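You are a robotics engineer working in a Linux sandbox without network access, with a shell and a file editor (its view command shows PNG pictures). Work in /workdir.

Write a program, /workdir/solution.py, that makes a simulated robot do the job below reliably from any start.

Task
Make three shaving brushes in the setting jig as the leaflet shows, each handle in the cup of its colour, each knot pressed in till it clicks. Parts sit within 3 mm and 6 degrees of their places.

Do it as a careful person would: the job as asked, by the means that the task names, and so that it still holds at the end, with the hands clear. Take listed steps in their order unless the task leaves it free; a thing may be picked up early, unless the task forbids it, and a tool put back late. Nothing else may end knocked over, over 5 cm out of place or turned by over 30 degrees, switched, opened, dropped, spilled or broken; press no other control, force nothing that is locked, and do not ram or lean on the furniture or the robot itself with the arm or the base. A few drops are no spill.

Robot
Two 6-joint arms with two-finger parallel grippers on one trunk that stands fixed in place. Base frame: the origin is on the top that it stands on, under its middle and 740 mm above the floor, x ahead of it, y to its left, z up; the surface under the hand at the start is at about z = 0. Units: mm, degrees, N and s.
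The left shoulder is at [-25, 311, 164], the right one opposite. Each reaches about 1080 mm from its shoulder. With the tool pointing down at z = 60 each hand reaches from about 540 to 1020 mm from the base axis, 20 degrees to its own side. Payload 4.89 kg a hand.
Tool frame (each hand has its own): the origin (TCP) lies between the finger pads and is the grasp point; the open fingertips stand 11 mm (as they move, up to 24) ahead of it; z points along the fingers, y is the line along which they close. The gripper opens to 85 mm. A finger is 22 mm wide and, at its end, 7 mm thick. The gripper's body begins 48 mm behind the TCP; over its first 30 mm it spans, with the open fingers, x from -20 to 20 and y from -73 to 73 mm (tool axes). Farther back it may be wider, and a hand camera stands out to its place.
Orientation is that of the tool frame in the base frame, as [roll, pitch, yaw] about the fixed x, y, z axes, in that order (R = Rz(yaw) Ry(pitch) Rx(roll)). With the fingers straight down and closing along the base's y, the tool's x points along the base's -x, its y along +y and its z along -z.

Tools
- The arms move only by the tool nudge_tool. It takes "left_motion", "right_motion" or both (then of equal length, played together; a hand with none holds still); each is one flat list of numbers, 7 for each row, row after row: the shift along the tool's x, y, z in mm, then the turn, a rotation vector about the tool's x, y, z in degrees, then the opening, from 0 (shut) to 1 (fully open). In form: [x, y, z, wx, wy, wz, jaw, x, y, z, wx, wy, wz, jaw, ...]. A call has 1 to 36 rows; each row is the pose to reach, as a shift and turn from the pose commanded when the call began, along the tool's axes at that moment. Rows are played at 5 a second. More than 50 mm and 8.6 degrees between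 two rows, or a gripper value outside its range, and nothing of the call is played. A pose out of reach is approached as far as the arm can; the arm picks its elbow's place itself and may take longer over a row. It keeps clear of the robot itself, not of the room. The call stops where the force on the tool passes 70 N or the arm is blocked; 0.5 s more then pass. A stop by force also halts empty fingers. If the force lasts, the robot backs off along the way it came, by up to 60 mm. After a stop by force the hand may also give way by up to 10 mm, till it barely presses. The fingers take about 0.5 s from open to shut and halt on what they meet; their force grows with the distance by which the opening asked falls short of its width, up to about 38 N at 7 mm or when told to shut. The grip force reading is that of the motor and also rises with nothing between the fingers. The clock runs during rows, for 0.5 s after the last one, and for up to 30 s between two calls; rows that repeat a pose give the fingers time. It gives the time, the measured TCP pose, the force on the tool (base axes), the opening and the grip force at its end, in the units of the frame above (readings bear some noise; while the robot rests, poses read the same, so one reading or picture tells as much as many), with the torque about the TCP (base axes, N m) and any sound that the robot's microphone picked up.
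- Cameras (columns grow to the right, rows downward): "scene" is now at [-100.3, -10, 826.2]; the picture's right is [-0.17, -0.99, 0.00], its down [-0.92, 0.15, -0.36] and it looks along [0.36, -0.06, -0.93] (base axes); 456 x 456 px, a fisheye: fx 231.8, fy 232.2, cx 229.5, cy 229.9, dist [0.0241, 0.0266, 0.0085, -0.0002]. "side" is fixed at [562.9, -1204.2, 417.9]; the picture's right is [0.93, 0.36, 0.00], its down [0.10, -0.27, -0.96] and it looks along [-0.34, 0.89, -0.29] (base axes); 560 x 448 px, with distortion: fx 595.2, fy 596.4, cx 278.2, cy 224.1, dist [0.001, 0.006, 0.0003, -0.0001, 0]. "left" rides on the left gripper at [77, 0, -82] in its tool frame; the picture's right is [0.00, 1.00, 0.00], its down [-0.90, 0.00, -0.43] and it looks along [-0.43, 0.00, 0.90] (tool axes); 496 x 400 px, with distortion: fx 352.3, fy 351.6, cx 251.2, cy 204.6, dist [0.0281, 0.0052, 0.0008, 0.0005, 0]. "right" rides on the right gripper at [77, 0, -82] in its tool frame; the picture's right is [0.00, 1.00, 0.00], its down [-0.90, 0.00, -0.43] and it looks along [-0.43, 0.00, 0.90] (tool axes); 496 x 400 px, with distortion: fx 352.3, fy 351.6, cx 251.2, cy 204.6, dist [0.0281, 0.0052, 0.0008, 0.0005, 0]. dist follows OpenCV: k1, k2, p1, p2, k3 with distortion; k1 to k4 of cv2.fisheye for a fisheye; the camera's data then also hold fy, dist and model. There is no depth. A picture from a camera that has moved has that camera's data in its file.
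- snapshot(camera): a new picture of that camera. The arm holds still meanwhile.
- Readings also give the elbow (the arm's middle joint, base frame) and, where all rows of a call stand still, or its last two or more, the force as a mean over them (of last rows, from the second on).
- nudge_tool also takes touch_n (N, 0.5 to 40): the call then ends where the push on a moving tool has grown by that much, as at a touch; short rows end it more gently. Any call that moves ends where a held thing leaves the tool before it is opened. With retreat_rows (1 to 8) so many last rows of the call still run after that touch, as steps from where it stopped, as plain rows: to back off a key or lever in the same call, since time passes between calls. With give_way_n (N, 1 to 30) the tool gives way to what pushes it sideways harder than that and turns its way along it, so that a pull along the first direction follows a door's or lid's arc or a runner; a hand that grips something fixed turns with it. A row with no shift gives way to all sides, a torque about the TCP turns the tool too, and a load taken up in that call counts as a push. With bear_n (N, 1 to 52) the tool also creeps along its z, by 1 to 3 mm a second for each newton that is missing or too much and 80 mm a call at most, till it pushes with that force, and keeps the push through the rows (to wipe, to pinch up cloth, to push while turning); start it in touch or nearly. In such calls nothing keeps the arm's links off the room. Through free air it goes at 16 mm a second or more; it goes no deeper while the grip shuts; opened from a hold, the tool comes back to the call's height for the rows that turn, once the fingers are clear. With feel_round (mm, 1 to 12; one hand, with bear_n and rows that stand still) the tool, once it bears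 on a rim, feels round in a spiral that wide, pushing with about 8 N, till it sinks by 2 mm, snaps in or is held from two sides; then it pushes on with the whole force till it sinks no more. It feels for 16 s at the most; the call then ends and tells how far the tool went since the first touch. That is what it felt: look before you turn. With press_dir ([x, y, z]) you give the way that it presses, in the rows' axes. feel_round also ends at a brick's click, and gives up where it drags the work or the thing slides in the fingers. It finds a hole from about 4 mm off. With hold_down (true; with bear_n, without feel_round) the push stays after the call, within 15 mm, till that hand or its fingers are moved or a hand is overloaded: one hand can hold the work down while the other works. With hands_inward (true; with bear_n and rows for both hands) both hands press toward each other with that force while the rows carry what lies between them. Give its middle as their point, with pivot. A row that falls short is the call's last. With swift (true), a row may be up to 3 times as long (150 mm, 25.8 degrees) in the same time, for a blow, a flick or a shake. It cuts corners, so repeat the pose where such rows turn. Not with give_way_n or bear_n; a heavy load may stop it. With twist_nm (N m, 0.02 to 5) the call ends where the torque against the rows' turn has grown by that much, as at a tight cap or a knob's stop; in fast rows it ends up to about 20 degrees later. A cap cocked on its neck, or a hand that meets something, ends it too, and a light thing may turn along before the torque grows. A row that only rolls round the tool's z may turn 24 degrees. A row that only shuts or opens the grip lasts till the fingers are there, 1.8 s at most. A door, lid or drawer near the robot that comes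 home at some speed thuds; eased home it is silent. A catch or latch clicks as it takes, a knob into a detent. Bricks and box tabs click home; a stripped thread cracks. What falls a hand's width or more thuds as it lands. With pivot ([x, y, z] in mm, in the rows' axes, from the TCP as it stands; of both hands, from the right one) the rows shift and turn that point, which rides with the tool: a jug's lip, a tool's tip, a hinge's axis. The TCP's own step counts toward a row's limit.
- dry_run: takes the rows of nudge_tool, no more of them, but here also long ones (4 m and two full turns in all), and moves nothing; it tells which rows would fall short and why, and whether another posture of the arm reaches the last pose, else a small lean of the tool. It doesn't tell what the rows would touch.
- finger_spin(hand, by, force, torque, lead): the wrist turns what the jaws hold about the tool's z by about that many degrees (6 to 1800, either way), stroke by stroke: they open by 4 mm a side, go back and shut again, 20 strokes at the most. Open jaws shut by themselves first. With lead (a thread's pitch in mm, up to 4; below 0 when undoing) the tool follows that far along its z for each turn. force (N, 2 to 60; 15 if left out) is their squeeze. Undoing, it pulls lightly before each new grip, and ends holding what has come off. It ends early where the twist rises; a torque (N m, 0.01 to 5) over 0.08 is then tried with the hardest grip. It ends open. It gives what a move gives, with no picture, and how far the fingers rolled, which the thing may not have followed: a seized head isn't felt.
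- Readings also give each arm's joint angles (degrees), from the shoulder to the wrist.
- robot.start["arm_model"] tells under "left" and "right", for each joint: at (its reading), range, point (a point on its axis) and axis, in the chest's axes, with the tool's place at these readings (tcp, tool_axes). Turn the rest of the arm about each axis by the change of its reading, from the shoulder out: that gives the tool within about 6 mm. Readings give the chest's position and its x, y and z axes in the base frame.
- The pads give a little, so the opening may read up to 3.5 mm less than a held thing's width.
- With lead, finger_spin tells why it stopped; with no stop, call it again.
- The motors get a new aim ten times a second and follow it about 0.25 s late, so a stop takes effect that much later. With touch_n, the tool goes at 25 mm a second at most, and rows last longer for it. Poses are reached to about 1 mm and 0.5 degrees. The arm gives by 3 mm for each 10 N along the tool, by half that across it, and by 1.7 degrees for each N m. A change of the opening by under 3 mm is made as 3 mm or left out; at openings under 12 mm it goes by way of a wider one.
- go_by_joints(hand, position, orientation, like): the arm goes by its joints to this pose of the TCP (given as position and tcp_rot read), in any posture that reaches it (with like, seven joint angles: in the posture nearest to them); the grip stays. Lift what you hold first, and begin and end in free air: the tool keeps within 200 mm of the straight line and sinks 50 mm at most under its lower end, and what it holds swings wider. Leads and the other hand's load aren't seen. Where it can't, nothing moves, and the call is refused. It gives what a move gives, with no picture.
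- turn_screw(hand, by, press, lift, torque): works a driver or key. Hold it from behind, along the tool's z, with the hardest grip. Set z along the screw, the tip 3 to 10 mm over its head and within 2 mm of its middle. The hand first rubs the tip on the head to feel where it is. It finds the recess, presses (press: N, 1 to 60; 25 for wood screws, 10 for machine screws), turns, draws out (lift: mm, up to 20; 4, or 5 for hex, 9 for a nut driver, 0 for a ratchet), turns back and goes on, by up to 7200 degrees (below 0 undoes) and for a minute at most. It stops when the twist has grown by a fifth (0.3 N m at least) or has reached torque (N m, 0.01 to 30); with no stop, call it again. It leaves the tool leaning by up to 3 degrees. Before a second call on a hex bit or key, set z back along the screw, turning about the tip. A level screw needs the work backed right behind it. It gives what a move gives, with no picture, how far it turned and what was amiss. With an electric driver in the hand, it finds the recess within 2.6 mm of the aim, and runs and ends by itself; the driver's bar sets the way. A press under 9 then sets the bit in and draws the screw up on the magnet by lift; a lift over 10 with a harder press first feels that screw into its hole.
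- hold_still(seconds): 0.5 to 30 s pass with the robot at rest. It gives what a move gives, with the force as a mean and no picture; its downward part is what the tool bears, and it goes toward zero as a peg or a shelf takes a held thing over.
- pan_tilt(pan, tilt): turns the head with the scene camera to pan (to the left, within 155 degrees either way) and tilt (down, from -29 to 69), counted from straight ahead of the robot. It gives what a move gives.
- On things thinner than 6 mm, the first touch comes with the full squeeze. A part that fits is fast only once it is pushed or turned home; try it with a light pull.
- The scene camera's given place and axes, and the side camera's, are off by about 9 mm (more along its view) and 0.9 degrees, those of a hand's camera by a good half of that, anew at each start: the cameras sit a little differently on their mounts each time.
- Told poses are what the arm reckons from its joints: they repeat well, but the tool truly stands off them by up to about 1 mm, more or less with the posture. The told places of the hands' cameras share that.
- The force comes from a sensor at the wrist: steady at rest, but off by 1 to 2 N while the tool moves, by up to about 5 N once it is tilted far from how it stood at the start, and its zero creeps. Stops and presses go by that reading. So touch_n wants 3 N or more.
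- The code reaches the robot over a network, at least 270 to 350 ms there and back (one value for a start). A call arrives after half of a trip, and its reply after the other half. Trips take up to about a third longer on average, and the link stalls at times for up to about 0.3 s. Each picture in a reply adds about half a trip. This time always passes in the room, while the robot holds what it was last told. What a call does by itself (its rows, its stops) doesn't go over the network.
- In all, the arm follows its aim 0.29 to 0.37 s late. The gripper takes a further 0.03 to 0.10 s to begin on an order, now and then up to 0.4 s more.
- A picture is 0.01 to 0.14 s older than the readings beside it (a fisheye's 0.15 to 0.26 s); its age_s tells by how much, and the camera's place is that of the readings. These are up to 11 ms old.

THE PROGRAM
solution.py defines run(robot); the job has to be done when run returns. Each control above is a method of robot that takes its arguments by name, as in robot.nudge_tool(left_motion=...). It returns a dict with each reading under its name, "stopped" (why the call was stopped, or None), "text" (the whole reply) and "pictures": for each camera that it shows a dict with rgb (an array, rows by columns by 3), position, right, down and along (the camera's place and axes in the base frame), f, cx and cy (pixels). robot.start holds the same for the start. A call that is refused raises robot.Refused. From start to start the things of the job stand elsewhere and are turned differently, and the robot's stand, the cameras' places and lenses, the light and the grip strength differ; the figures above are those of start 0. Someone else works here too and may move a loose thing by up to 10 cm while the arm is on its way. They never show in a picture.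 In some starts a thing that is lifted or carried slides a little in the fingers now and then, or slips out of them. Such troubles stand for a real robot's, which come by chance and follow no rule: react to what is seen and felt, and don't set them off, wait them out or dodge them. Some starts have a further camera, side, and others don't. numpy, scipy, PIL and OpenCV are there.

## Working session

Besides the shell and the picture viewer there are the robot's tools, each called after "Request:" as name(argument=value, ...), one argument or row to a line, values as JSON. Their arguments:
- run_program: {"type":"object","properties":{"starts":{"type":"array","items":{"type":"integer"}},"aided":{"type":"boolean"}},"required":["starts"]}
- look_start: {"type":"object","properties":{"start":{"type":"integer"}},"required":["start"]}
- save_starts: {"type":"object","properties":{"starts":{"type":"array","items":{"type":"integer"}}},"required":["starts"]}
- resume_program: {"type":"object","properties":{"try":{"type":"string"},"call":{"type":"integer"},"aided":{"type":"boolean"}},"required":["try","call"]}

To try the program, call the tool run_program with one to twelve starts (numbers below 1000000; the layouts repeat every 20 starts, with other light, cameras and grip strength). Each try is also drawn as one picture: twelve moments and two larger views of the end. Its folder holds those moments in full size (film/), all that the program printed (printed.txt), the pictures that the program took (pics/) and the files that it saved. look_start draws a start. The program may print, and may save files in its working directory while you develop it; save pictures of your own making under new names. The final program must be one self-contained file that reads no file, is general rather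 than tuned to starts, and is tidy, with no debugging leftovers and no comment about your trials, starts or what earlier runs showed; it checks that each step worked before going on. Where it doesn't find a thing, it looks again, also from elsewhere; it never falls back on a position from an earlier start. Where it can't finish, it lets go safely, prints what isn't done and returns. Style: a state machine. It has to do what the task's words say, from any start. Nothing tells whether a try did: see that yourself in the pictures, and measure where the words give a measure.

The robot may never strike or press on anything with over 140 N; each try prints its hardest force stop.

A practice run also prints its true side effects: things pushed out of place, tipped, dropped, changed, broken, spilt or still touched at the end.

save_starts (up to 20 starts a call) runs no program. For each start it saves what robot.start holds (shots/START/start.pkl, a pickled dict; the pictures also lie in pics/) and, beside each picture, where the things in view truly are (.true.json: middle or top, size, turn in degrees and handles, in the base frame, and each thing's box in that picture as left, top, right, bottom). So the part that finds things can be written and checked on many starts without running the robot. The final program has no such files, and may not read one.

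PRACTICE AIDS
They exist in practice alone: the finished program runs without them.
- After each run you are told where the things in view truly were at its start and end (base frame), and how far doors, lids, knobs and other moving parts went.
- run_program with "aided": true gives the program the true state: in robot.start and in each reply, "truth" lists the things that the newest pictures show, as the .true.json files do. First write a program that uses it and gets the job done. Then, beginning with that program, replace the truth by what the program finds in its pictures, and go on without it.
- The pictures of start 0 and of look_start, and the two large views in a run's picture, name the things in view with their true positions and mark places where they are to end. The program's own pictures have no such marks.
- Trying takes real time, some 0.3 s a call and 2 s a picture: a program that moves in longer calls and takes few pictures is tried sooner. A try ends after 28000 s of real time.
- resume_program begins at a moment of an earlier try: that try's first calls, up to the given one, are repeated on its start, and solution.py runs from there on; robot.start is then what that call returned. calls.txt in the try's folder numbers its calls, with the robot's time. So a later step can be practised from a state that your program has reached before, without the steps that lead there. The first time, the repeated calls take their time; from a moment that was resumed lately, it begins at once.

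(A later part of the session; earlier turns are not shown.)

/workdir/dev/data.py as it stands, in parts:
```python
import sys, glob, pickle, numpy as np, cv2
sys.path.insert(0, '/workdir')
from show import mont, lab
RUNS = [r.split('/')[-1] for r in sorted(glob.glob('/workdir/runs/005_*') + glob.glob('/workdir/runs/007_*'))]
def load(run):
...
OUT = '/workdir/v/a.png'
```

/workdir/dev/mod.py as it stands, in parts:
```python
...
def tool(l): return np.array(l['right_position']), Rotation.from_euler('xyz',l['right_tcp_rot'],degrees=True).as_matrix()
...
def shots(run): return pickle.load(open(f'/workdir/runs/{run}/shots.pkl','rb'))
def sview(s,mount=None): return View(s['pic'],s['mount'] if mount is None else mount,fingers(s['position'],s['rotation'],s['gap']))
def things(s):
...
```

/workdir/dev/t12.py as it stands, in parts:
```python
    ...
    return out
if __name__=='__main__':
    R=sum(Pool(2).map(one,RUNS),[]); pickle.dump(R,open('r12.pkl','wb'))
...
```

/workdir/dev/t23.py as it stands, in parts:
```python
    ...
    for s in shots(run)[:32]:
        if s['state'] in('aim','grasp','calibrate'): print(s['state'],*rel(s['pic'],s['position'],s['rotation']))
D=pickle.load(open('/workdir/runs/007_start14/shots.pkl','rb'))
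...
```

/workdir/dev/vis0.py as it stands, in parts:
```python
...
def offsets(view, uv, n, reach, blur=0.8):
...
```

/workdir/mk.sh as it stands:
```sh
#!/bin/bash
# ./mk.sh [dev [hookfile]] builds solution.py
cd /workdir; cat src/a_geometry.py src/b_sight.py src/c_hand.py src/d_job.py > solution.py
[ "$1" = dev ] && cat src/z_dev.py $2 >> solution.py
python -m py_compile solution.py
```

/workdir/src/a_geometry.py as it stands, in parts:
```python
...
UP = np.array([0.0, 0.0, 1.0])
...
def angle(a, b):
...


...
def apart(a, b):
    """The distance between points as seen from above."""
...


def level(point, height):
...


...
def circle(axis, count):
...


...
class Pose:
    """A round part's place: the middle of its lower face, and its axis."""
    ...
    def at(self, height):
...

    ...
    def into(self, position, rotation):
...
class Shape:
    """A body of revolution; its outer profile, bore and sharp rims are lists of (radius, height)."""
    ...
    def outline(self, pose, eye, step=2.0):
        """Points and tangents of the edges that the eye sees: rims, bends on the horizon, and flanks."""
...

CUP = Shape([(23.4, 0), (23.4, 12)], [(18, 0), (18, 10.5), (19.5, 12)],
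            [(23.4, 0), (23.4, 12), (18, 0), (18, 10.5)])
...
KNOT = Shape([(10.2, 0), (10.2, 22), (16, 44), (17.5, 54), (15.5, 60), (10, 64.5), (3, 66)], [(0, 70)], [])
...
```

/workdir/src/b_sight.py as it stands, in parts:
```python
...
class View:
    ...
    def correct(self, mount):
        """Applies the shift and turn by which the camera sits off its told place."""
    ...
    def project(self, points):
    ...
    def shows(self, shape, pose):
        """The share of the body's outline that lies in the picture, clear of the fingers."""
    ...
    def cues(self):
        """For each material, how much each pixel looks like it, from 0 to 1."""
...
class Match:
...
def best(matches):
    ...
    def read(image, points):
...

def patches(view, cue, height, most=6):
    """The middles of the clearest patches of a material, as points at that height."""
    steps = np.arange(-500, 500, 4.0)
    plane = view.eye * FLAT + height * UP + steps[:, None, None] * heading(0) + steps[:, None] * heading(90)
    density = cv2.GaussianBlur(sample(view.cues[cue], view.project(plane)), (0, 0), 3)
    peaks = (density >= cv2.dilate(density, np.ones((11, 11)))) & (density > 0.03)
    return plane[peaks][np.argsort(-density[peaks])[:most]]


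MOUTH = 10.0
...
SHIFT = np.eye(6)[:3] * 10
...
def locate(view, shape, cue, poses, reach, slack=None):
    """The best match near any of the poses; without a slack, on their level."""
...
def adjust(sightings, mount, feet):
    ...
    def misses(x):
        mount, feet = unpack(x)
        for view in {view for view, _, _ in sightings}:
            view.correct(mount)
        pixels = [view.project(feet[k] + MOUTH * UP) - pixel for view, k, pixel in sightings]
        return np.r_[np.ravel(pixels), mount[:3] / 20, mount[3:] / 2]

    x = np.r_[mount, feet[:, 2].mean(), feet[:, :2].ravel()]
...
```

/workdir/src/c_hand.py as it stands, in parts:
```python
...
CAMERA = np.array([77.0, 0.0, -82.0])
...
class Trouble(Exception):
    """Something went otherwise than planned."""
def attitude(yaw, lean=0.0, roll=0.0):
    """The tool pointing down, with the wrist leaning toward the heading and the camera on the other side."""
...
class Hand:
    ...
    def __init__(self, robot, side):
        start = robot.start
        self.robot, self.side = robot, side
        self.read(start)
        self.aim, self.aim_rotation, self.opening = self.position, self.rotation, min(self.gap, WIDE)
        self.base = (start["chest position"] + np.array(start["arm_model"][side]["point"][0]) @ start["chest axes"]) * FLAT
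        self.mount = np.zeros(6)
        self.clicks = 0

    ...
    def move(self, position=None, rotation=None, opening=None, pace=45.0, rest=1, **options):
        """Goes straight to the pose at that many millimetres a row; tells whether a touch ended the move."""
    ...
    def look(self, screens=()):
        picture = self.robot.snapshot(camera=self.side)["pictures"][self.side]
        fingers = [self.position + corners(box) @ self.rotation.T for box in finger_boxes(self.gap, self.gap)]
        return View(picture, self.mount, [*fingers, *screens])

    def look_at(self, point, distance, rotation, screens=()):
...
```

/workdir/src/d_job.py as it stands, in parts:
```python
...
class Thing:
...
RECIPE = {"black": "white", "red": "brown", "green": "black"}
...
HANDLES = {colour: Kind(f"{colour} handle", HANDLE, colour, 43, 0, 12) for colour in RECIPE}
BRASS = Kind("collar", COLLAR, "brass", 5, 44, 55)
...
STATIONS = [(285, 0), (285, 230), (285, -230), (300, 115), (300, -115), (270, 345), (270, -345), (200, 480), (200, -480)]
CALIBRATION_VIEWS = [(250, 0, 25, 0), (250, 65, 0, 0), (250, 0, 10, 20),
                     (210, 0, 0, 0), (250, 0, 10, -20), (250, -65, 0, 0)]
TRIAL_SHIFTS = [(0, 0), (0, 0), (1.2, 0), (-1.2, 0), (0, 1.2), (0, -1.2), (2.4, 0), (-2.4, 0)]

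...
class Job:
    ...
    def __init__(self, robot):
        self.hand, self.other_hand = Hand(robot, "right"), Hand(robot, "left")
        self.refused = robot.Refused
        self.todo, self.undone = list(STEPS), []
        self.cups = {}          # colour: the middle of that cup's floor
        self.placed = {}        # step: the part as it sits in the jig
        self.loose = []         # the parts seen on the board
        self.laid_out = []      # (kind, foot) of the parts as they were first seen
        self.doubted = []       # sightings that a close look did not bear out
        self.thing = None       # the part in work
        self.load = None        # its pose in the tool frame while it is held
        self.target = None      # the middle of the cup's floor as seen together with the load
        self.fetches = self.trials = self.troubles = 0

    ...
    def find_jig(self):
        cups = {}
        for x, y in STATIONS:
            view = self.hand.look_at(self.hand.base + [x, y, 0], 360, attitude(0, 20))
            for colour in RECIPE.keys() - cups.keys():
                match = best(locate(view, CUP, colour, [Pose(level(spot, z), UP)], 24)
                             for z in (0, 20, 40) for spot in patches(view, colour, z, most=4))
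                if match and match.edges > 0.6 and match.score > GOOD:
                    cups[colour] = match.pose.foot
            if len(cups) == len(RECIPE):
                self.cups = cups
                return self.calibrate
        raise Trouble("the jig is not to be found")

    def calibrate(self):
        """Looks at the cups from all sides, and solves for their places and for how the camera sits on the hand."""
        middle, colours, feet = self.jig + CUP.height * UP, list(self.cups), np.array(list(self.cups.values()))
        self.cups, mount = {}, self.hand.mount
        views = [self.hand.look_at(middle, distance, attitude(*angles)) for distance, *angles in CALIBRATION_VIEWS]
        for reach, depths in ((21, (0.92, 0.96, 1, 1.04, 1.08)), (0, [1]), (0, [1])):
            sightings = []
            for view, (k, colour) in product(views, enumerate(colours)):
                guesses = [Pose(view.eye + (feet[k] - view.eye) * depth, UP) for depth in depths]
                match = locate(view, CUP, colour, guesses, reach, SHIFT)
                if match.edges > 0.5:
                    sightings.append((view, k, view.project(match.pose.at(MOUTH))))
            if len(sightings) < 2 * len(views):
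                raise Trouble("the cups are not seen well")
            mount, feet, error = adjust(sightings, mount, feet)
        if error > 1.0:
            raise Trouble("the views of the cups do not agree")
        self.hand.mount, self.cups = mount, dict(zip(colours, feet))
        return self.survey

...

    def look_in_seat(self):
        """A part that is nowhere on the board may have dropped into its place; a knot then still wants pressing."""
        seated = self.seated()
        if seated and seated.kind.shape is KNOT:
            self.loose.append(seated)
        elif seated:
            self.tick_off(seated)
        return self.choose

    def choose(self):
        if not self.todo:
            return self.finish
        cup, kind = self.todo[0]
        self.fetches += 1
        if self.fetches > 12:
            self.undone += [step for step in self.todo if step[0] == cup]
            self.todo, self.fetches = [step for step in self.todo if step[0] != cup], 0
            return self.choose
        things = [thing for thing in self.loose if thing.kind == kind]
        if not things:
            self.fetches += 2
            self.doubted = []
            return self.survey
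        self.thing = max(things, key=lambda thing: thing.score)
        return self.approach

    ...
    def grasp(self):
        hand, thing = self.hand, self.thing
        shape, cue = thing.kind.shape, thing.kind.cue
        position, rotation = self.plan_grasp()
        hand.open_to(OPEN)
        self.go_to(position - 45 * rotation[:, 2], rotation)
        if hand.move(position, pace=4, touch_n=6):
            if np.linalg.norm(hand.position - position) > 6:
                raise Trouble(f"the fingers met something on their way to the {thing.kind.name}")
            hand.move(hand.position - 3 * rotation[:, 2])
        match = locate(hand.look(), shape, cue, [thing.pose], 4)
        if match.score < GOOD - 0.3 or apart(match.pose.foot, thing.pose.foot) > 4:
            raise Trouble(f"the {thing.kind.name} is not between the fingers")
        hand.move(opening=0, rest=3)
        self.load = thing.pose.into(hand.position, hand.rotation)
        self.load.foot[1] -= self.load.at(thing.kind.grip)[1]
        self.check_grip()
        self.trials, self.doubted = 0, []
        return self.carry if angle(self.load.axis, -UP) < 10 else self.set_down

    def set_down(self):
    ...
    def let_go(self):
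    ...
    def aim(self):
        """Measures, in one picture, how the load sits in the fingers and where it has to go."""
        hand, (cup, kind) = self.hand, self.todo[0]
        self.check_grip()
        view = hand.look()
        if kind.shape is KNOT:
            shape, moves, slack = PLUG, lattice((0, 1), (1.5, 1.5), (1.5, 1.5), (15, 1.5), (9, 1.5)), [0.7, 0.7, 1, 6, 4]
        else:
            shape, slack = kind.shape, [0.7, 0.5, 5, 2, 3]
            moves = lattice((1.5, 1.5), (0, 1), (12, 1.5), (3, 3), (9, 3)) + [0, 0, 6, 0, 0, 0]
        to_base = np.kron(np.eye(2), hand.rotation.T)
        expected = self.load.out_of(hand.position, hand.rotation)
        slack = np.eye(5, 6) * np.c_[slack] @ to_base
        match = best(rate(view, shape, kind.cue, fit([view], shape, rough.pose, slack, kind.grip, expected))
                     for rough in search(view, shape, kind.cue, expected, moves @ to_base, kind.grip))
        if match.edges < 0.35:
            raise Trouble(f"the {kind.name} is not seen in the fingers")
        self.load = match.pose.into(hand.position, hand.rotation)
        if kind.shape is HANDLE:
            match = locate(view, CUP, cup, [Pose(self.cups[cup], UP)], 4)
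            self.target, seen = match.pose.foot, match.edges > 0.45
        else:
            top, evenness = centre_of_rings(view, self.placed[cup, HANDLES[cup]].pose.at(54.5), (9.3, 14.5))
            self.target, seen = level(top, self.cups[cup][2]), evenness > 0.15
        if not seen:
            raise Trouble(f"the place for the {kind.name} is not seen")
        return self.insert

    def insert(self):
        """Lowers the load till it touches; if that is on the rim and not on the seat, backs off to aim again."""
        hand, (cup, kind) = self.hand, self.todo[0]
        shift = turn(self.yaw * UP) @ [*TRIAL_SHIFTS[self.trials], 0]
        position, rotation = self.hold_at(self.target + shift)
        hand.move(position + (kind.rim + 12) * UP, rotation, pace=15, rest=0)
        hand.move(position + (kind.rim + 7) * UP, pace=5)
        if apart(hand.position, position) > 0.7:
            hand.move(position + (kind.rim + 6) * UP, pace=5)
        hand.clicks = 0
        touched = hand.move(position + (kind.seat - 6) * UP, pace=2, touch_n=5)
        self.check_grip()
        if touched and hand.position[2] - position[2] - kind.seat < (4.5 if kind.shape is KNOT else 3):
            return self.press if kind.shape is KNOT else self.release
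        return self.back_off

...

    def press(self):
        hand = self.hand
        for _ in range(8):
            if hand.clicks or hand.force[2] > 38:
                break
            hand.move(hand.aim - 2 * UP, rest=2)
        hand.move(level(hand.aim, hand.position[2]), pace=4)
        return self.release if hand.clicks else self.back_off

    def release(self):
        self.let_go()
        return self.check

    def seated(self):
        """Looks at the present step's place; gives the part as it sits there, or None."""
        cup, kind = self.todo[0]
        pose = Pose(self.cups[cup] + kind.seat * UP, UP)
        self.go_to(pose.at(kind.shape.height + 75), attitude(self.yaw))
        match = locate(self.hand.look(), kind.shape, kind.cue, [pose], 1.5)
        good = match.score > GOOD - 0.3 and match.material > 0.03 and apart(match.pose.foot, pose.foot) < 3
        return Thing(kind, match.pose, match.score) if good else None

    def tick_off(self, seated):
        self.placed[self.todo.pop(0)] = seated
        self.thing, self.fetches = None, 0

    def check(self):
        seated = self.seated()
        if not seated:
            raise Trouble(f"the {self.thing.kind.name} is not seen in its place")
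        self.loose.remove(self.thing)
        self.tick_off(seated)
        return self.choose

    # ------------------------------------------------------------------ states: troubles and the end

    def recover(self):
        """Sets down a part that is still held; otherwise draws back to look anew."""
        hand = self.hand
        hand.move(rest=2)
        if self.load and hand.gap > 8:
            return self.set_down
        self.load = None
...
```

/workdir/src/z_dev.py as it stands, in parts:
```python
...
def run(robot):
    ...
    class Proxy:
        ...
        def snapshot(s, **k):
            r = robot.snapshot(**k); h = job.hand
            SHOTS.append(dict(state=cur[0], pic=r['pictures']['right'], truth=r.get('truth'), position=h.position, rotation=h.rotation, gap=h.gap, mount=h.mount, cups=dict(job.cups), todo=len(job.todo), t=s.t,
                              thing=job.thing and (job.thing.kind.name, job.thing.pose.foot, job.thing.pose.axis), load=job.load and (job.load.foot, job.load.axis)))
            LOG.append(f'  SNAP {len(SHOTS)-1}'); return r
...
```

```bash
cd /workdir/dev; cat > t24.py <<'EOF'
from mod import *
for run in ('010_start14','010_start12','010_start3'):
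    S=shots(run); D=np.array([s['pic']['position']-s['position']-s['rotation']@CAMERA for s in S]); P=np.array([s['position'] for s in S])
    A=np.c_[np.ones(len(P)),(P-[330,-380,100])/100]; c=np.linalg.lstsq(A,D,rcond=None)[0]
    print(run,D.mean(0),D.std(0),(D-A@c).std(0)); print(c)
print(S[20]['pic']['position'],S[20]['pic']['right'],S[20]['pic']['f'],things(S[-3]))
for run in RUNS[::2]:
    L=[x for x in load(run) if x[0] not in('scene',)]
    D=np.array([p['position']-tool(l)[0]-tool(l)[1]@CAMERA for t,p,T,l in L]); print(run,np.median(D,0),D.std(0))
EOF
python t24.py; grep -E "^grasp|^  ~|^aim|^= load" ../runs/010_start12/log.txt | head -40
```

```text
010_start14 [-0.65  0.69 -0.64] [0.16 0.21 0.17] [0.16 0.21 0.16]
[[-0.63  0.71 -0.63]
 [-0.    0.   -0.14]
 [-0.01 -0.02 -0.02]
 [-0.04 -0.04 -0.  ]]
010_start12 [-0.33  1.15 -0.6 ] [0.18 0.23 0.17] [0.18 0.22 0.16]
[[-0.28  1.11 -0.6 ]
 [ 0.04 -0.01 -0.03]
 [ 0.   -0.02  0.01]
 [-0.06  0.06 -0.01]]
010_start3 [-0.17  1.19 -0.6 ] [0.19 0.2  0.15] [0.18 0.17 0.15]
[[-0.1   1.23 -0.61]
 [-0.04 -0.05 -0.06]
 [-0.01 -0.04 -0.  ]
 [-0.07 -0.04  0.01]]
[ 310.4 -648.8  357.7] [-0.  1.  0.] 352.3 [{'name': 'black handle', 'centre': [309.0, -301.0, 49.0], 'size': [34.0, 34.0, 55.0], 'yaw': -90.0, 'tilt': 0, 'foot_top_z': [21.0, 76.0]}, {'name': 'brass collar', 'centre': [310.0, -461.0, 70.0], 'size': [34.0, 34.0, 10.0], 'yaw': -88.0, 'tilt': 0, 'foot_top_z': [65.0, 76.0]}, {'name': 'red handle', 'centre': [310.0, -381.0, 49.0], 'size': [34.0, 34.0, 55.0], 'yaw': -94.0, 'tilt': 0, 'foot_top_z': [21.0, 76.0]}, {'name': 'brass collar', 'centre': [309.0, -381.0, 70.0], 'size': [34.0, 34.0, 10.0], 'yaw': -89.0, 'tilt': 0, 'foot_top_z': [65.0, 76.0]}, {'name': 'green handle', 'centre': [310.0, -460.0, 49.0], 'size': [34.0, 34.0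, 55.0], 'yaw': -90.0, 'tilt': 0, 'foot_top_z': [21.0, 76.0]}, {'name': 'brass collar', 'centre': [309.0, -301.0, 70.0], 'size': [34.0, 34.0, 10.0], 'yaw': -89.0, 'tilt': 0, 'foot_top_z': [65.0, 76.0]}, {'name': 'white bristle knot', 'centre': [309.0, -301.0, 98.0], 'size': [36.0, 36.0, 66.0], 'yaw': -92.0, 'tilt': 0, 'foot_top_z': [65.0, 132.0]}, {'name': 'brown bristle knot', 'centre': [310.0, -381.0, 98.0], 'size': [36.0, 36.0, 66.0], 'yaw': -90.0, 'tilt': 0, 'foot_top_z': [65.0, 132.0]}, {'name': 'black bristle knot', 'centre': [250.0, -595.0, 42.0], 'size': [36.0, 36.0, 66.0], 'yaw': -90.0, 'tilt': 0, 'foot_top_z': [9.0, 76.0]}, {'name': 'setting jig', 'centre': [310.0, -380.0, 21.0], 'size': [240.0, 64.0, 24.0], 'yaw': -90.0, 'tilt': 0, 'foot_top_z': [9.0, 33.0]}, {'name': 'shaving brush kit board', 'centre': [335.0, -380.0, 11.0], 'size': [840.0, 320.0, 21.0], 'yaw': -90.0, 'tilt': 0, 'foot_top_z': [0.0, 21.0]}, {'name': 'leaflet', 'centre': [616.0, -392.0, 133.0], 'size': [420.0, 193.0, 265.0], 'yaw': -90.0, 'tilt': 0, 'foot_top_z': [0.0, 265.0]}, {'name': 'blue work t-shirt', 'centre': [107.0, -1003.0, 44.0], 'corners': [[208.0, -919.0, 2.0], [32.0, -940.0, 61.0], [36.0, -1094.0, 3.0], [255.0, -1068.0, 7.0]], 'top_z': 144.0, 'own_corners': [[116.0, -1097.0, 3.0], [89.0, -993.0, 2.0], [236.0, -1084.0, 12.0], [48.0, -1072.0, 1.0]], 'lies_open': 0.12, 'neck': [140.0, -893.0, 5.0]}]
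005_start1 [ 1.06 -0.09 -0.6 ] [0.2  0.18 0.21]
005_start3 [-0.14  1.2  -0.6 ] [0.23 0.21 0.2 ]
005_start5 [-0.94 -0.26 -0.6 ] [0.22 0.15 0.21]
005_start7 [ 1.3  -0.26 -0.58] [0.24 0.21 0.19]
007_start10 [ 0.41  1.04 -0.57] [0.18 0.16 0.26]
007_start12 [-0.27  1.09 -0.63] [0.19 0.19 0.18]
007_start14 [-0.61  0.74 -0.58] [0.19 0.18 0.23]
007_start16 [ 1.15  0.5  -0.6 ] [0.2  0.2  0.22]
007_start18 [ 0.53  0.73 -0.58] [0.18 0.21 0.21]
007_start20 [-0.94 -0.32 -0.66] [0.21 0.22 0.22]
  ~ triangulate [ 389.2 -178.4    8.7] tilt 0 e 0.55 m 0.45
grasp ('black', 'black handle')
  ~ locate [ 389.9 -178.     8.7] tilt 0 e 0.69 m 0.64
= load [ 0.6 -0.  43.4] [-0.  0.] 
aim ('black', 'black handle')
  ~ locate [ 308.2 -298.4   20.7] tilt 0 e 0.57 m 0.40
= load [ 0.5  1.4 42.3] [-0.3 -1.2] target [ 308.2 -298.4   20.7]
  ~ locate [ 308.3 -298.4   20.7] tilt 0 e 0.66 m 0.28
  ~ triangulate [ 249.1 -178.4    8.7] tilt 0 e 0.73 m 0.50
grasp ('red', 'red handle')
  ~ locate [ 249.9 -178.1    8.7] tilt 0 e 0.71 m 0.80
= load [ 0.3 -0.  43.3] [-0.  0.] 
aim ('red', 'red handle')
  ~ locate [ 307.6 -378.    20.7] tilt 0 e 0.80 m 0.86
= load [ 0.1  1.2 42.5] [-0.4 -0.8] target [ 307.6 -378.    20.7]
aim ('red', 'red handle')
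  ~ locate [ 307.8 -377.8   20.7] tilt 0 e 0.82 m 0.86
= load [-0.1  1.3 43.6] [-0.9 -0.3] target [ 307.8 -377.8   20.7]
aim ('red', 'red handle')
  ~ locate [ 307.7 -378.2   20.7] tilt 0 e 0.83 m 0.86
= load [-0.2  1.1 43.8] [-1.  -0.1] target [ 307.7 -378.2   20.7]
  ~ locate [ 308.4 -378.1   20.7] tilt 0 e 0.68 m 0.29
  ~ triangulate [ 319.2 -178.3    8.7] tilt 0 e 0.65 m 0.59
grasp ('green', 'green handle')
  ~ locate [ 319.8 -178.2    8.7] tilt 0 e 0.70 m 0.79
= load [-0.2 -0.2 43.7] [0.2 0.2] 
aim ('green', 'green handle')
  ~ locate [ 308.3 -457.8   20.7] tilt 0 e 0.68 m 0.89
= load [-0.4  1.3 42.9] [-0.2 -0.7] target [ 308.3 -457.8   20.7]
  ~ locate [ 308.4 -458.    20.7] tilt 0 e 0.69 m 0.40
  ~ triangulate [ 388.8 -103.1    8.7] tilt 0 e 0.86 m 0.34
grasp ('black', 'collar')
  ~ locate [ 389.9 -103.     8.7] tilt 0 e 0.80 m 0.64
= load [ 0.1 -0.  24.3] [0.  0.1] 
aim ('black', 'collar')
= load [ 0.1  1.5 21.7] [1.3 0.3] target [ 306.6 -298.1   20.7]
  ~ locate [ 308.1 -298.    64.7] tilt 0 e 0.78 m 0.11
  ~ triangulate [ 319.1 -103.2    8.7] tilt 0 e 0.86 m 0.33
grasp ('red', 'collar')
  ~ locate [ 319.7 -103.1    8.7] tilt 0 e 0.83 m 0.66
```

```bash
cd /workdir/dev; cat > t25.py <<'EOF'
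from mod import *
import copy
def adj(sightings, mount, feet, w):
    def unpack(x): return x[:6], np.column_stack([x[7:].reshape(-1, 2), np.full(len(feet), x[6])])
    def misses(x):
        mount, feet = unpack(x)
        for view in {view for view, _, _ in sightings}: view.correct(mount)
        pixels = [view.project(feet[k] + MOUTH * UP) - pixel for view, k, pixel in sightings]
        return np.r_[np.ravel(pixels), mount[:3] / 20, mount[3:] / 2, w*(apart(feet[0],feet[2])-160)]
    x = np.r_[mount, feet[:, 2].mean(), feet[:, :2].ravel()]
    for loss in ("linear",): x = least_squares(misses, x, loss=loss, f_scale=0.7).x
    return *unpack(x), np.sqrt(np.mean(misses(x)[:-7]**2))
def cal(views, mount, feet, w):
    for it in range(3):
        sightings = []
        for v in views: v.correct(mount)
        for view, (k, cue) in product(views, enumerate(N)):
            match=locate(view,CUP,cue,[Pose(feet[k], UP)],0,SHIFT)
            if match.edges > 0.5: sightings.append((view, k, view.project(match.pose.at(MOUTH))))
        mount,feet,e=adj(sightings,mount,feet,w)
    return mount,feet,e
N=['black','red','green']
if __name__=='__main__':
  for run in ('010_start14','010_start12','010_start3'):
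    S=shots(run); off=np.mean([s['pic']['position']-s['position']-s['rotation']@CAMERA for s in S],0)
    for s in S: s['pic']['position']=s['pic']['position']-off
    V=[sview(s) for s in S if s['state']=='calibrate']; m0=S[-1]['mount']; C=np.array([S[-1]['cups'][n] for n in N])-off
    for w in (0,30):
        m,F,e=cal(V,m0,C,w); print(run,w,m,F.ravel(),round(e,2))
        out=[]
        for s in S:
            if s['state']=='aim' and 'handle' in s['thing'][0]:
                k=N.index(s['thing'][0].split()[0]); v=sview(s,m)
                out.append(locate(v,CUP,N[k],[Pose(F[k],UP)],1.5).pose.foot[:2]-F[k][:2])
        print('   aim',np.ravel(out))
        out=[]
        for s in S:
            if s['state']=='grasp' and 'knot' not in s['thing'][0]:
                kind=BRASS if s['thing'][0]=='collar' else HANDLES[s['thing'][0].split()[0]]; v=sview(s,m)
                p=locate(v,kind.shape,kind.cue,[Pose(level(s['thing'][1],F[0][2]-12),UP)],1.5).pose.foot
                T=min((np.array(t['centre']) for t in things(s)),key=lambda c:apart(c,p)); out.append((p-T)[:2])
        print('   grasp',np.ravel(out))
EOF
python t25.py
```

```text
010_start14 0 [ 1.06 -0.04 -1.15 -0.87 -0.33 -0.33] [ 310.27 -299.26   21.56  309.96 -379.32   21.56  309.76 -459.53   21.56] 0.17
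   aim [-0.77  0.6  -0.22  0.59  0.05  0.72]
   grasp [-0.04  1.08  0.18  0.88  0.05  0.99  0.16  0.89  0.26  0.89  0.21  1.03]
010_start14 30 [ 1.06 -0.03 -0.75 -0.87 -0.33 -0.33] [ 310.26 -299.39   21.55  309.96 -379.31   21.55  309.76 -459.39   21.55] 0.17
   aim [-0.65  0.75 -0.04  0.57  0.18  0.57]
   grasp [-0.21  1.08  0.02  0.89 -0.11  0.99  0.09  0.92  0.18  0.91  0.13  1.05]
010_start12 0 [ 2.25 -4.26  1.53 -0.37  0.19  0.08] [ 310.68 -297.97   21.25  310.31 -379.41   21.25  309.97 -460.88   21.25] 0.32
   aim [-2.   -1.46 -2.23  0.23 -2.07  0.42 -2.15 -0.   -1.21  1.9 ]
   grasp [0.33 0.72 0.23 0.6  0.2  0.55 0.32 0.71 0.11 0.69 0.2  0.54]
010_start12 30 [ 2.23 -3.99  5.71 -0.33  0.19  0.1 ] [ 310.78 -299.43   21.31  310.38 -379.42   21.31  310.01 -459.43   21.31] 0.32
   aim [-1.09  0.42 -0.5   0.33 -0.48  0.36 -0.57  0.19  0.33  0.42]
   grasp [-0.56  0.82 -0.33  0.71 -0.51  0.76 -0.09  0.77 -0.33  0.8  -0.19  0.64]
010_start3 0 [-1.84 -9.27  8.06  0.01  0.72 -0.84] [ 309.57 -299.92   20.51  310.62 -380.97   20.51  311.84 -462.15   20.51] 0.34
   aim [ 0.56 -0.71 -1.09 -0.05 -2.37  0.81]
   grasp [1.15 0.35 1.24 0.4  0.91 0.48 1.22 0.62 1.16 0.47 1.19 0.36]
010_start3 30 [-1.82 -9.09 11.24  0.02  0.72 -0.83] [ 309.71 -301.07   20.82  310.74 -381.     20.82  311.94 -461.05   20.82] 0.34
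   aim [ 0.91  0.25 -0.2  -0.17 -1.41 -0.44]
   grasp [0.13 0.35 0.05 0.37 0.26 0.48 0.68 0.46 0.62 0.41 0.69 0.38]
```

```bash
cd /workdir/dev; cat > t26.py <<'EOF'
from mod import *
S=shots('010_start3'); ims=[]
for s in S[:1]+S[9:10]:
    v=sview(s)
    for c in RECIPE:
        for z in (0,20,40):
            ms=[locate(v,CUP,c,[Pose(level(spot,z),UP)],24) for spot in patches(v,c,z,most=4)]
            print(c,z,[(m.pose.foot.round().tolist(),round(float(m.edges),2),round(float(m.material),2)) for m in ms])
ims=[S[0]['pic']['rgb'][:,:,::-1],cv2.cvtColor((sview(S[0]).cues['black']*255).astype(np.uint8),8)]
S=shots('010_start12'); s=[s for s in S if s['state']=='check'][6]; v=sview(s)
ims+=[s['pic']['rgb'][:,:,::-1].copy(),cv2.cvtColor((v.cues['bristle']*255).astype(np.uint8),8)]
for q in v.project(KNOT.outline(Pose(s['cups']['black']+44*UP,UP),v.eye)[0]): cv2.circle(ims[2],tuple(q.astype(int).tolist()),1,(0,255,255),-1)
cv2.imwrite(OUT,np.vstack([np.hstack(ims[:2]),np.hstack(ims[2:])]))
EOF
python t26.py; cd ..; for r in 010_start14 010_start3 010_start12; do grep -A12 "^check" runs/$r/log.txt | grep -E "^check|~ locate" | paste - - | cut -c1-120; done
```

```text
black 0 [([244.0, -637.0, 0.0], 0.29, 0.25), ([552.0, -488.0, 0.0], 0.06, 0.06), ([555.0, -441.0, 0.0], 0.09, 0.0), ([550.0, -342.0, 0.0], 0.05, 0.04)]
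black 20 [([248.0, -622.0, 20.0], 0.24, 0.25), ([537.0, -440.0, 20.0], 0.06, 0.06), ([537.0, -350.0, 20.0], 0.04, 0.06), ([330.0, -630.0, 20.0], 0.2, 0.11)]
black 40 [([254.0, -606.0, 40.0], 0.2, 0.27), ([525.0, -438.0, 40.0], 0.06, 0.07), ([524.0, -358.0, 40.0], 0.04, 0.06), ([324.0, -584.0, 40.0], 0.14, 0.12)]
red 0 [([317.0, -380.0, 0.0], 0.87, 0.46), ([255.0, -163.0, 0.0], 0.08, 0.11)]
red 20 [([319.0, -382.0, 20.0], 0.95, 0.72), ([258.0, -176.0, 20.0], 0.08, 0.09)]
red 40 [([319.0, -383.0, 40.0], 0.96, 0.79), ([261.0, -189.0, 40.0], 0.07, 0.09)]
green 0 [([317.0, -467.0, 0.0], 0.83, 0.5), ([328.0, -163.0, 0.0], 0.1, 0.23)]
green 20 [([319.0, -463.0, 20.0], 0.86, 0.81), ([328.0, -176.0, 20.0], 0.09, 0.22)]
green 40 [([319.0, -461.0, 40.0], 0.89, 0.77), ([328.0, -189.0, 40.0], 0.08, 0.23)]
black 0 [([244.0, -640.0, 0.0], 0.29, 0.26), ([550.0, -393.0, 0.0], 0.03, 0.07), ([552.0, -487.0, 0.0], 0.04, 0.05), ([549.0, -341.0, 0.0], 0.04, 0.04)]
black 20 [([248.0, -621.0, 20.0], 0.28, 0.28), ([537.0, -401.0, 20.0], 0.03, 0.09), ([537.0, -352.0, 20.0], 0.05, 0.06), ([539.0, -484.0, 20.0], 0.05, 0.04)]
black 40 [([255.0, -607.0, 40.0], 0.18, 0.25), ([525.0, -438.0, 40.0], 0.06, 0.08), ([524.0, -351.0, 40.0], 0.05, 0.06), ([331.0, -608.0, 40.0], 0.21, 0.06)]
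red 0 [([317.0, -379.0, 0.0], 0.86, 0.47), ([256.0, -163.0, 0.0], 0.06, 0.02)]
red 20 [([319.0, -381.0, 20.0], 0.95, 0.72), ([319.0, -381.0, 20.0], 0.95, 0.72), ([258.0, -176.0, 20.0], 0.05, 0.03)]
red 40 [([319.0, -382.0, 40.0], 0.95, 0.77), ([319.0, -382.0, 40.0], 0.95, 0.77), ([261.0, -189.0, 40.0], 0.05, 0.02)]
green 0 [([317.0, -466.0, 0.0], 0.82, 0.48), ([330.0, -163.0, 0.0], 0.08, 0.13)]
green 20 [([318.0, -464.0, 20.0], 0.84, 0.82), ([326.0, -176.0, 20.0], 0.08, 0.13)]
green 40 [([319.0, -461.0, 40.0], 0.88, 0.78), ([323.0, -190.0, 40.0], 0.07, 0.1)]
check ('black', 'black handle')	  ~ locate [ 308.5 -297.6   20.9] tilt 0 e 0.70 m 0.31
check ('red', 'red handle')	  ~ locate [ 308.5 -378.    20.9] tilt 0 e 0.73 m 0.37
check ('green', 'green handle')	  ~ locate [ 308.3 -458.1   20.9] tilt 0 e 0.73 m 0.41
check ('black', 'collar')	  ~ locate [ 309.  -297.4   64.9] tilt 0 e 0.89 m 0.18
check ('red', 'collar')	  ~ locate [ 308.6 -377.7   64.9] tilt 0 e 0.85 m 0.25
check ('green', 'collar')	  ~ locate [ 308.4 -457.6   64.9] tilt 0 e 0.88 m 0.26
check ('black', 'white knot')	  ~ locate [ 308.  -299.2   64.9] tilt 0 e 0.52 m 0.51
check ('red', 'brown knot')	  ~ locate [ 308.6 -378.7   64.9] tilt 0 e 0.55 m 0.54
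check ('green', 'black knot')	  ~ locate [ 308.7 -459.2   64.9] tilt 0 e 0.57 m 0.61
check ('black', 'black handle')	  ~ locate [ 310.1 -299.3   20. ] tilt 0 e 0.67 m 0.39
check ('red', 'red handle')	  ~ locate [ 309.7 -379.9   20. ] tilt 0 e 0.71 m 0.30
check ('green', 'green handle')	  ~ locate [ 309.9 -459.8   20. ] tilt 0 e 0.70 m 0.31
check ('black', 'collar')	  ~ locate [ 309.6 -299.9   64. ] tilt 0 e 0.82 m 0.16
check ('red', 'collar')	  ~ locate [ 309.6 -380.3   64. ] tilt 0 e 0.79 m 0.16
check ('green', 'collar')	  ~ locate [ 310.1 -460.8   64. ] tilt 0 e 0.82 m 0.18
check ('black', 'white knot')	  ~ locate [ 309.2 -300.1   64. ] tilt 0 e 0.25 m 0.55
check ('red', 'brown knot')	  ~ locate [ 309.8 -380.1   64. ] tilt 0 e 0.50 m 0.64
check ('green', 'black knot')	  ~ locate [ 309.9 -460.6   64. ] tilt 0 e 0.56 m 0.64
check ('black', 'black handle')	  ~ locate [ 308.3 -298.4   20.7] tilt 0 e 0.66 m 0.28
check ('red', 'red handle')	  ~ locate [ 308.4 -378.1   20.7] tilt 0 e 0.68 m 0.29
check ('green', 'green handle')	  ~ locate [ 308.4 -458.    20.7] tilt 0 e 0.69 m 0.40
check ('black', 'collar')	  ~ locate [ 308.1 -298.    64.7] tilt 0 e 0.78 m 0.11
check ('red', 'collar')	  ~ locate [ 308.1 -377.6   64.7] tilt 0 e 0.75 m 0.16
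check ('green', 'collar')	  ~ locate [ 308.2 -458.3   64.7] tilt 0 e 0.79 m 0.12
check ('black', 'white knot')	  ~ locate [ 307.4 -298.    64.7] tilt 0 e 0.45 m 0.65
check ('red', 'brown knot')	  ~ locate [ 308.9 -377.5   64.7] tilt 0 e 0.62 m 0.70
check ('green', 'black knot')	  ~ locate [ 309.  -458.9   64.7] tilt 0 e 0.69 m 0.67
```

View /workdir/v/a.png

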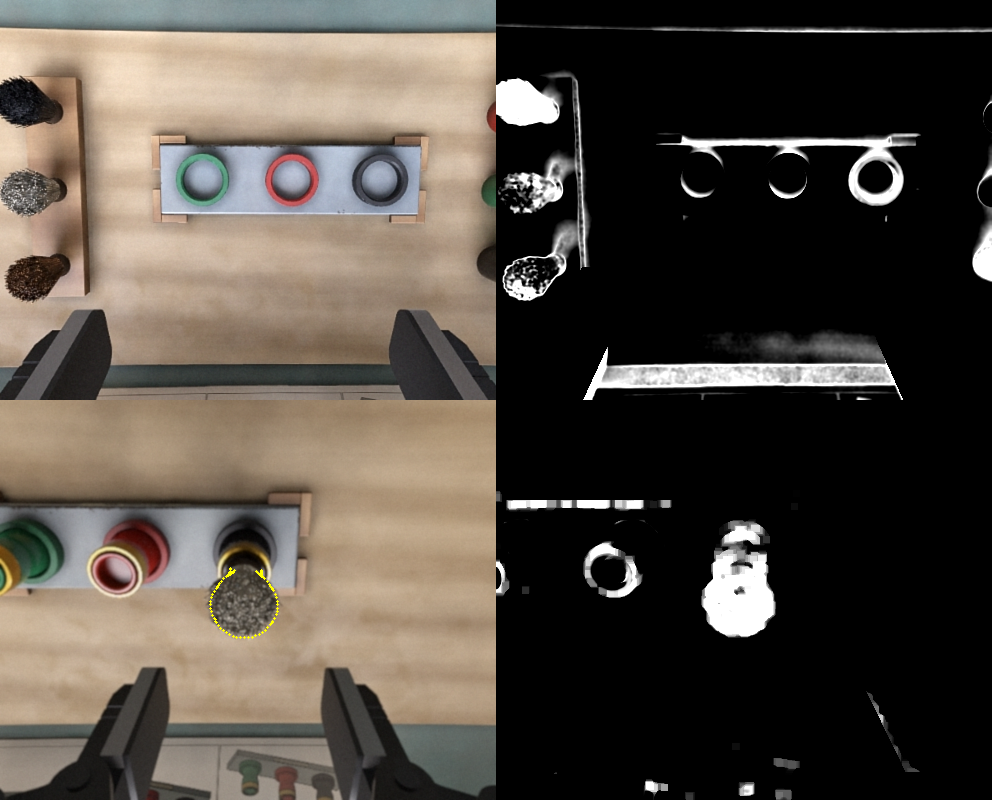

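```bash
cd /workdir; python - <<'EOF'
def edit(p, *pairs):
    s=open(p).read()
    for a,b in pairs:
        assert s.count(a)==1,(p,a,s.count(a))
        s=s.replace(a,b)
    open(p,'w').write(s)
open('dev/ed.py','w').write('''def edit(p, *pairs):
    p='/workdir/src/'+p; s=open(p).read()
    for a,b in pairs:
        if isinstance(a,tuple):
            i=s.index(a[0]); j=s.index(a[1],i) if a[1] else len(s); s=s[:i]+b+s[j:]
        else:
            assert s.count(a)==1,(p,a,s.count(a))
            s=s.replace(a,b)
    open(p,'w').write(s)
''')
EOF
cd dev; python - <<'EOF'
from ed import edit
edit('a_geometry.py',('CUP = Shape(','PITCH = 80.0    # from one cup of the jig to the next\nCUP = Shape('))
edit('b_sight.py',
('def patches(view, cue, height, most=6):','def patches(view, cue, height, most=10):'),
('''        return np.r_[np.ravel(pixels), mount[:3] / 20, mount[3:] / 2]
''','''        span = max(apart(*pair) for pair in combinations(feet, 2))
        return np.r_[np.ravel(pixels), mount[:3] / 20, mount[3:] / 2, 5 * (span - 2 * PITCH)]
'''),
('''    x = np.r_[mount, feet[:, 2].mean(), feet[:, :2].ravel()]
    for loss in ("soft_l1", "cauchy"):
        x = least_squares(misses, x, loss=loss, f_scale=0.7).x
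''','''    x = np.r_[mount, feet[:, 2].mean(), feet[:, :2].ravel()]
    for loss in ("linear", "soft_l1"):
        x = least_squares(misses, x, loss=loss, f_scale=0.7).x
'''))
edit('c_hand.py',
('''        self.mount = np.zeros(6)
''','''        self.mount = np.zeros(6)    # how the camera sits off its told place
        self.offsets = []           # how the camera's told places differ from what the tool's readings imply
'''),
('''        fingers = [self.position''','''        self.offsets.append(picture["position"] - self.position - self.rotation @ CAMERA)
        picture = {**picture, "position": picture["position"] - np.median(self.offsets, axis=0)}
        fingers = [self.position'''))
edit('d_job.py',
(('CALIBRATION_VIEWS =','TRIAL_SHIFTS'),'''# Views of the cups: how far ahead of and beside their middle, how far off, and the tool's yaw, lean and roll.
CUP_VIEWS = [(0, 0, 250, 0, 25, 0), (0, 0, 190, 70, 0, 0), (0, 0, 250, 0, 10, 20), (50, -60, 180, 0, 0, 0),
             (-20, 0, 170, 0, 0, 0), (50, 60, 180, 0, 0, 0), (0, 0, 250, 0, 10, -20), (0, 0, 190, -70, 0, 0)]
'''),
(', most=4))','))'),
('''        middle, colours, feet = self.jig + CUP.height * UP, list(self.cups), np.array(list(self.cups.values()))
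        self.cups, mount = {}, self.hand.mount
        views = [self.hand.look_at(middle, distance, attitude(*angles)) for distance, *angles in CALIBRATION_VIEWS]
''','''        middle, colours, feet = self.jig, list(self.cups), np.array(list(self.cups.values()))
        self.cups, mount = {}, self.hand.mount
        views = [self.hand.look_at(middle + [x, y, CUP.height], distance, attitude(*angles))
                 for x, y, distance, *angles in CUP_VIEWS]
'''),
('if match.edges > 0.5:\n','if match.edges > 0.5 and view.shows(CUP, match.pose) > 0.95:\n'),
('''                match = best(locate(view, CUP, colour, [Pose(level(spot, z), UP)], 24)
                             for z in (0, 20, 40) for spot in patches(view, colour, z))
''','''                match = best(locate(view, CUP, colour, [Pose(level(spot, 20), UP)], 24)
                             for spot in patches(view, colour, 20))
'''),
('''        self.thing = None       # the part in work
''','''        self.clicked = set()    # the cups whose knots were heard to click
        self.thing = None       # the part in work
'''),
(('    def look_in_seat','    def choose'),'''    def look_in_seat(self):
        """A part that is nowhere on the board may have dropped into its place."""
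        seated = self.seated()
        return self.accept(seated) if seated else self.choose

'''),
('''        self.load = thing.pose.into(hand.position, hand.rotation)
''','''        self.load = match.pose.into(hand.position, hand.rotation)
'''),
('''        return self.carry if angle(self.load.axis, -UP) < 10 else self.set_down
''','''        if shape is KNOT and apart(thing.pose.foot, self.cups[self.todo[0][0]]) < 5:
            return self.press
        return self.carry if angle(self.load.axis, -UP) < 10 else self.set_down
'''),
('''        hand.move(opening=0, rest=3)
''','''        hand.move(opening=0, rest=3)
        hand.clicks = 0
'''),
('''        hand.clicks = 0
        touched''','''        touched'''),
(('    def press(self)','    def seated'),'''    def press(self):
        hand = self.hand
        for _ in range(10):
            if hand.clicks or hand.force[2] > 38:
                break
            hand.move(hand.aim - 2 * UP, rest=2)
        if hand.clicks:
            self.clicked.add(self.todo[0][0])
        hand.move(level(hand.aim, hand.position[2]), pace=4)
        return self.release

    def release(self):
        self.let_go()
        self.loose.remove(self.thing)
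        return self.check

'''),
('apart(match.pose.foot, pose.foot) < 3\n        return Thing(kind, match.pose, match.score)','apart(match.pose.foot, pose.foot) < 5\n        return Thing(kind, match.pose, match.score)'),
(('    def tick_off','    # ------------------------------------------------------------------ states: troubles'),'''    def accept(self, seated):
        """Ticks the step off; a knot that has not clicked is taken again where it sits, to be pressed."""
        if seated.kind.shape is KNOT and self.todo[0][0] not in self.clicked:
            self.loose.append(seated)
        else:
            self.placed[self.todo.pop(0)], self.fetches = seated, 0
        return self.choose

    def check(self):
        seated = self.seated()
        if not seated:
            raise Trouble(f"the {self.thing.kind.name} is not seen in its place")
        return self.accept(seated)

'''))
edit('z_dev.py',("pic=r['pictures']['right'],","pic={**r['pictures']['right'], 'position': r['pictures']['right']['position'] - np.median(h.offsets + [r['pictures']['right']['position'] - h.position - h.rotation @ CAMERA], axis=0)},"))
EOF
cd ..; ./mk.sh dev
cat > st.py <<'EOF'
import sys,glob,re
for r in sorted(glob.glob(f'/workdir/runs/{sys.argv[1]}*/log.txt')):
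    L=open(r).read().split('\n'); print('==',r.split('/')[-2], [l for l in L if l.startswith('= mount')])
    print('  depth',' '.join(l.split()[-1] for l in L if l.startswith('= depth')))
    if len(sys.argv)>2:
        for l in L:
            if l.startswith(('= load','= depth','TROUBLE')): print('   ',l[:120])
EOF
```

```text
(no output)
```

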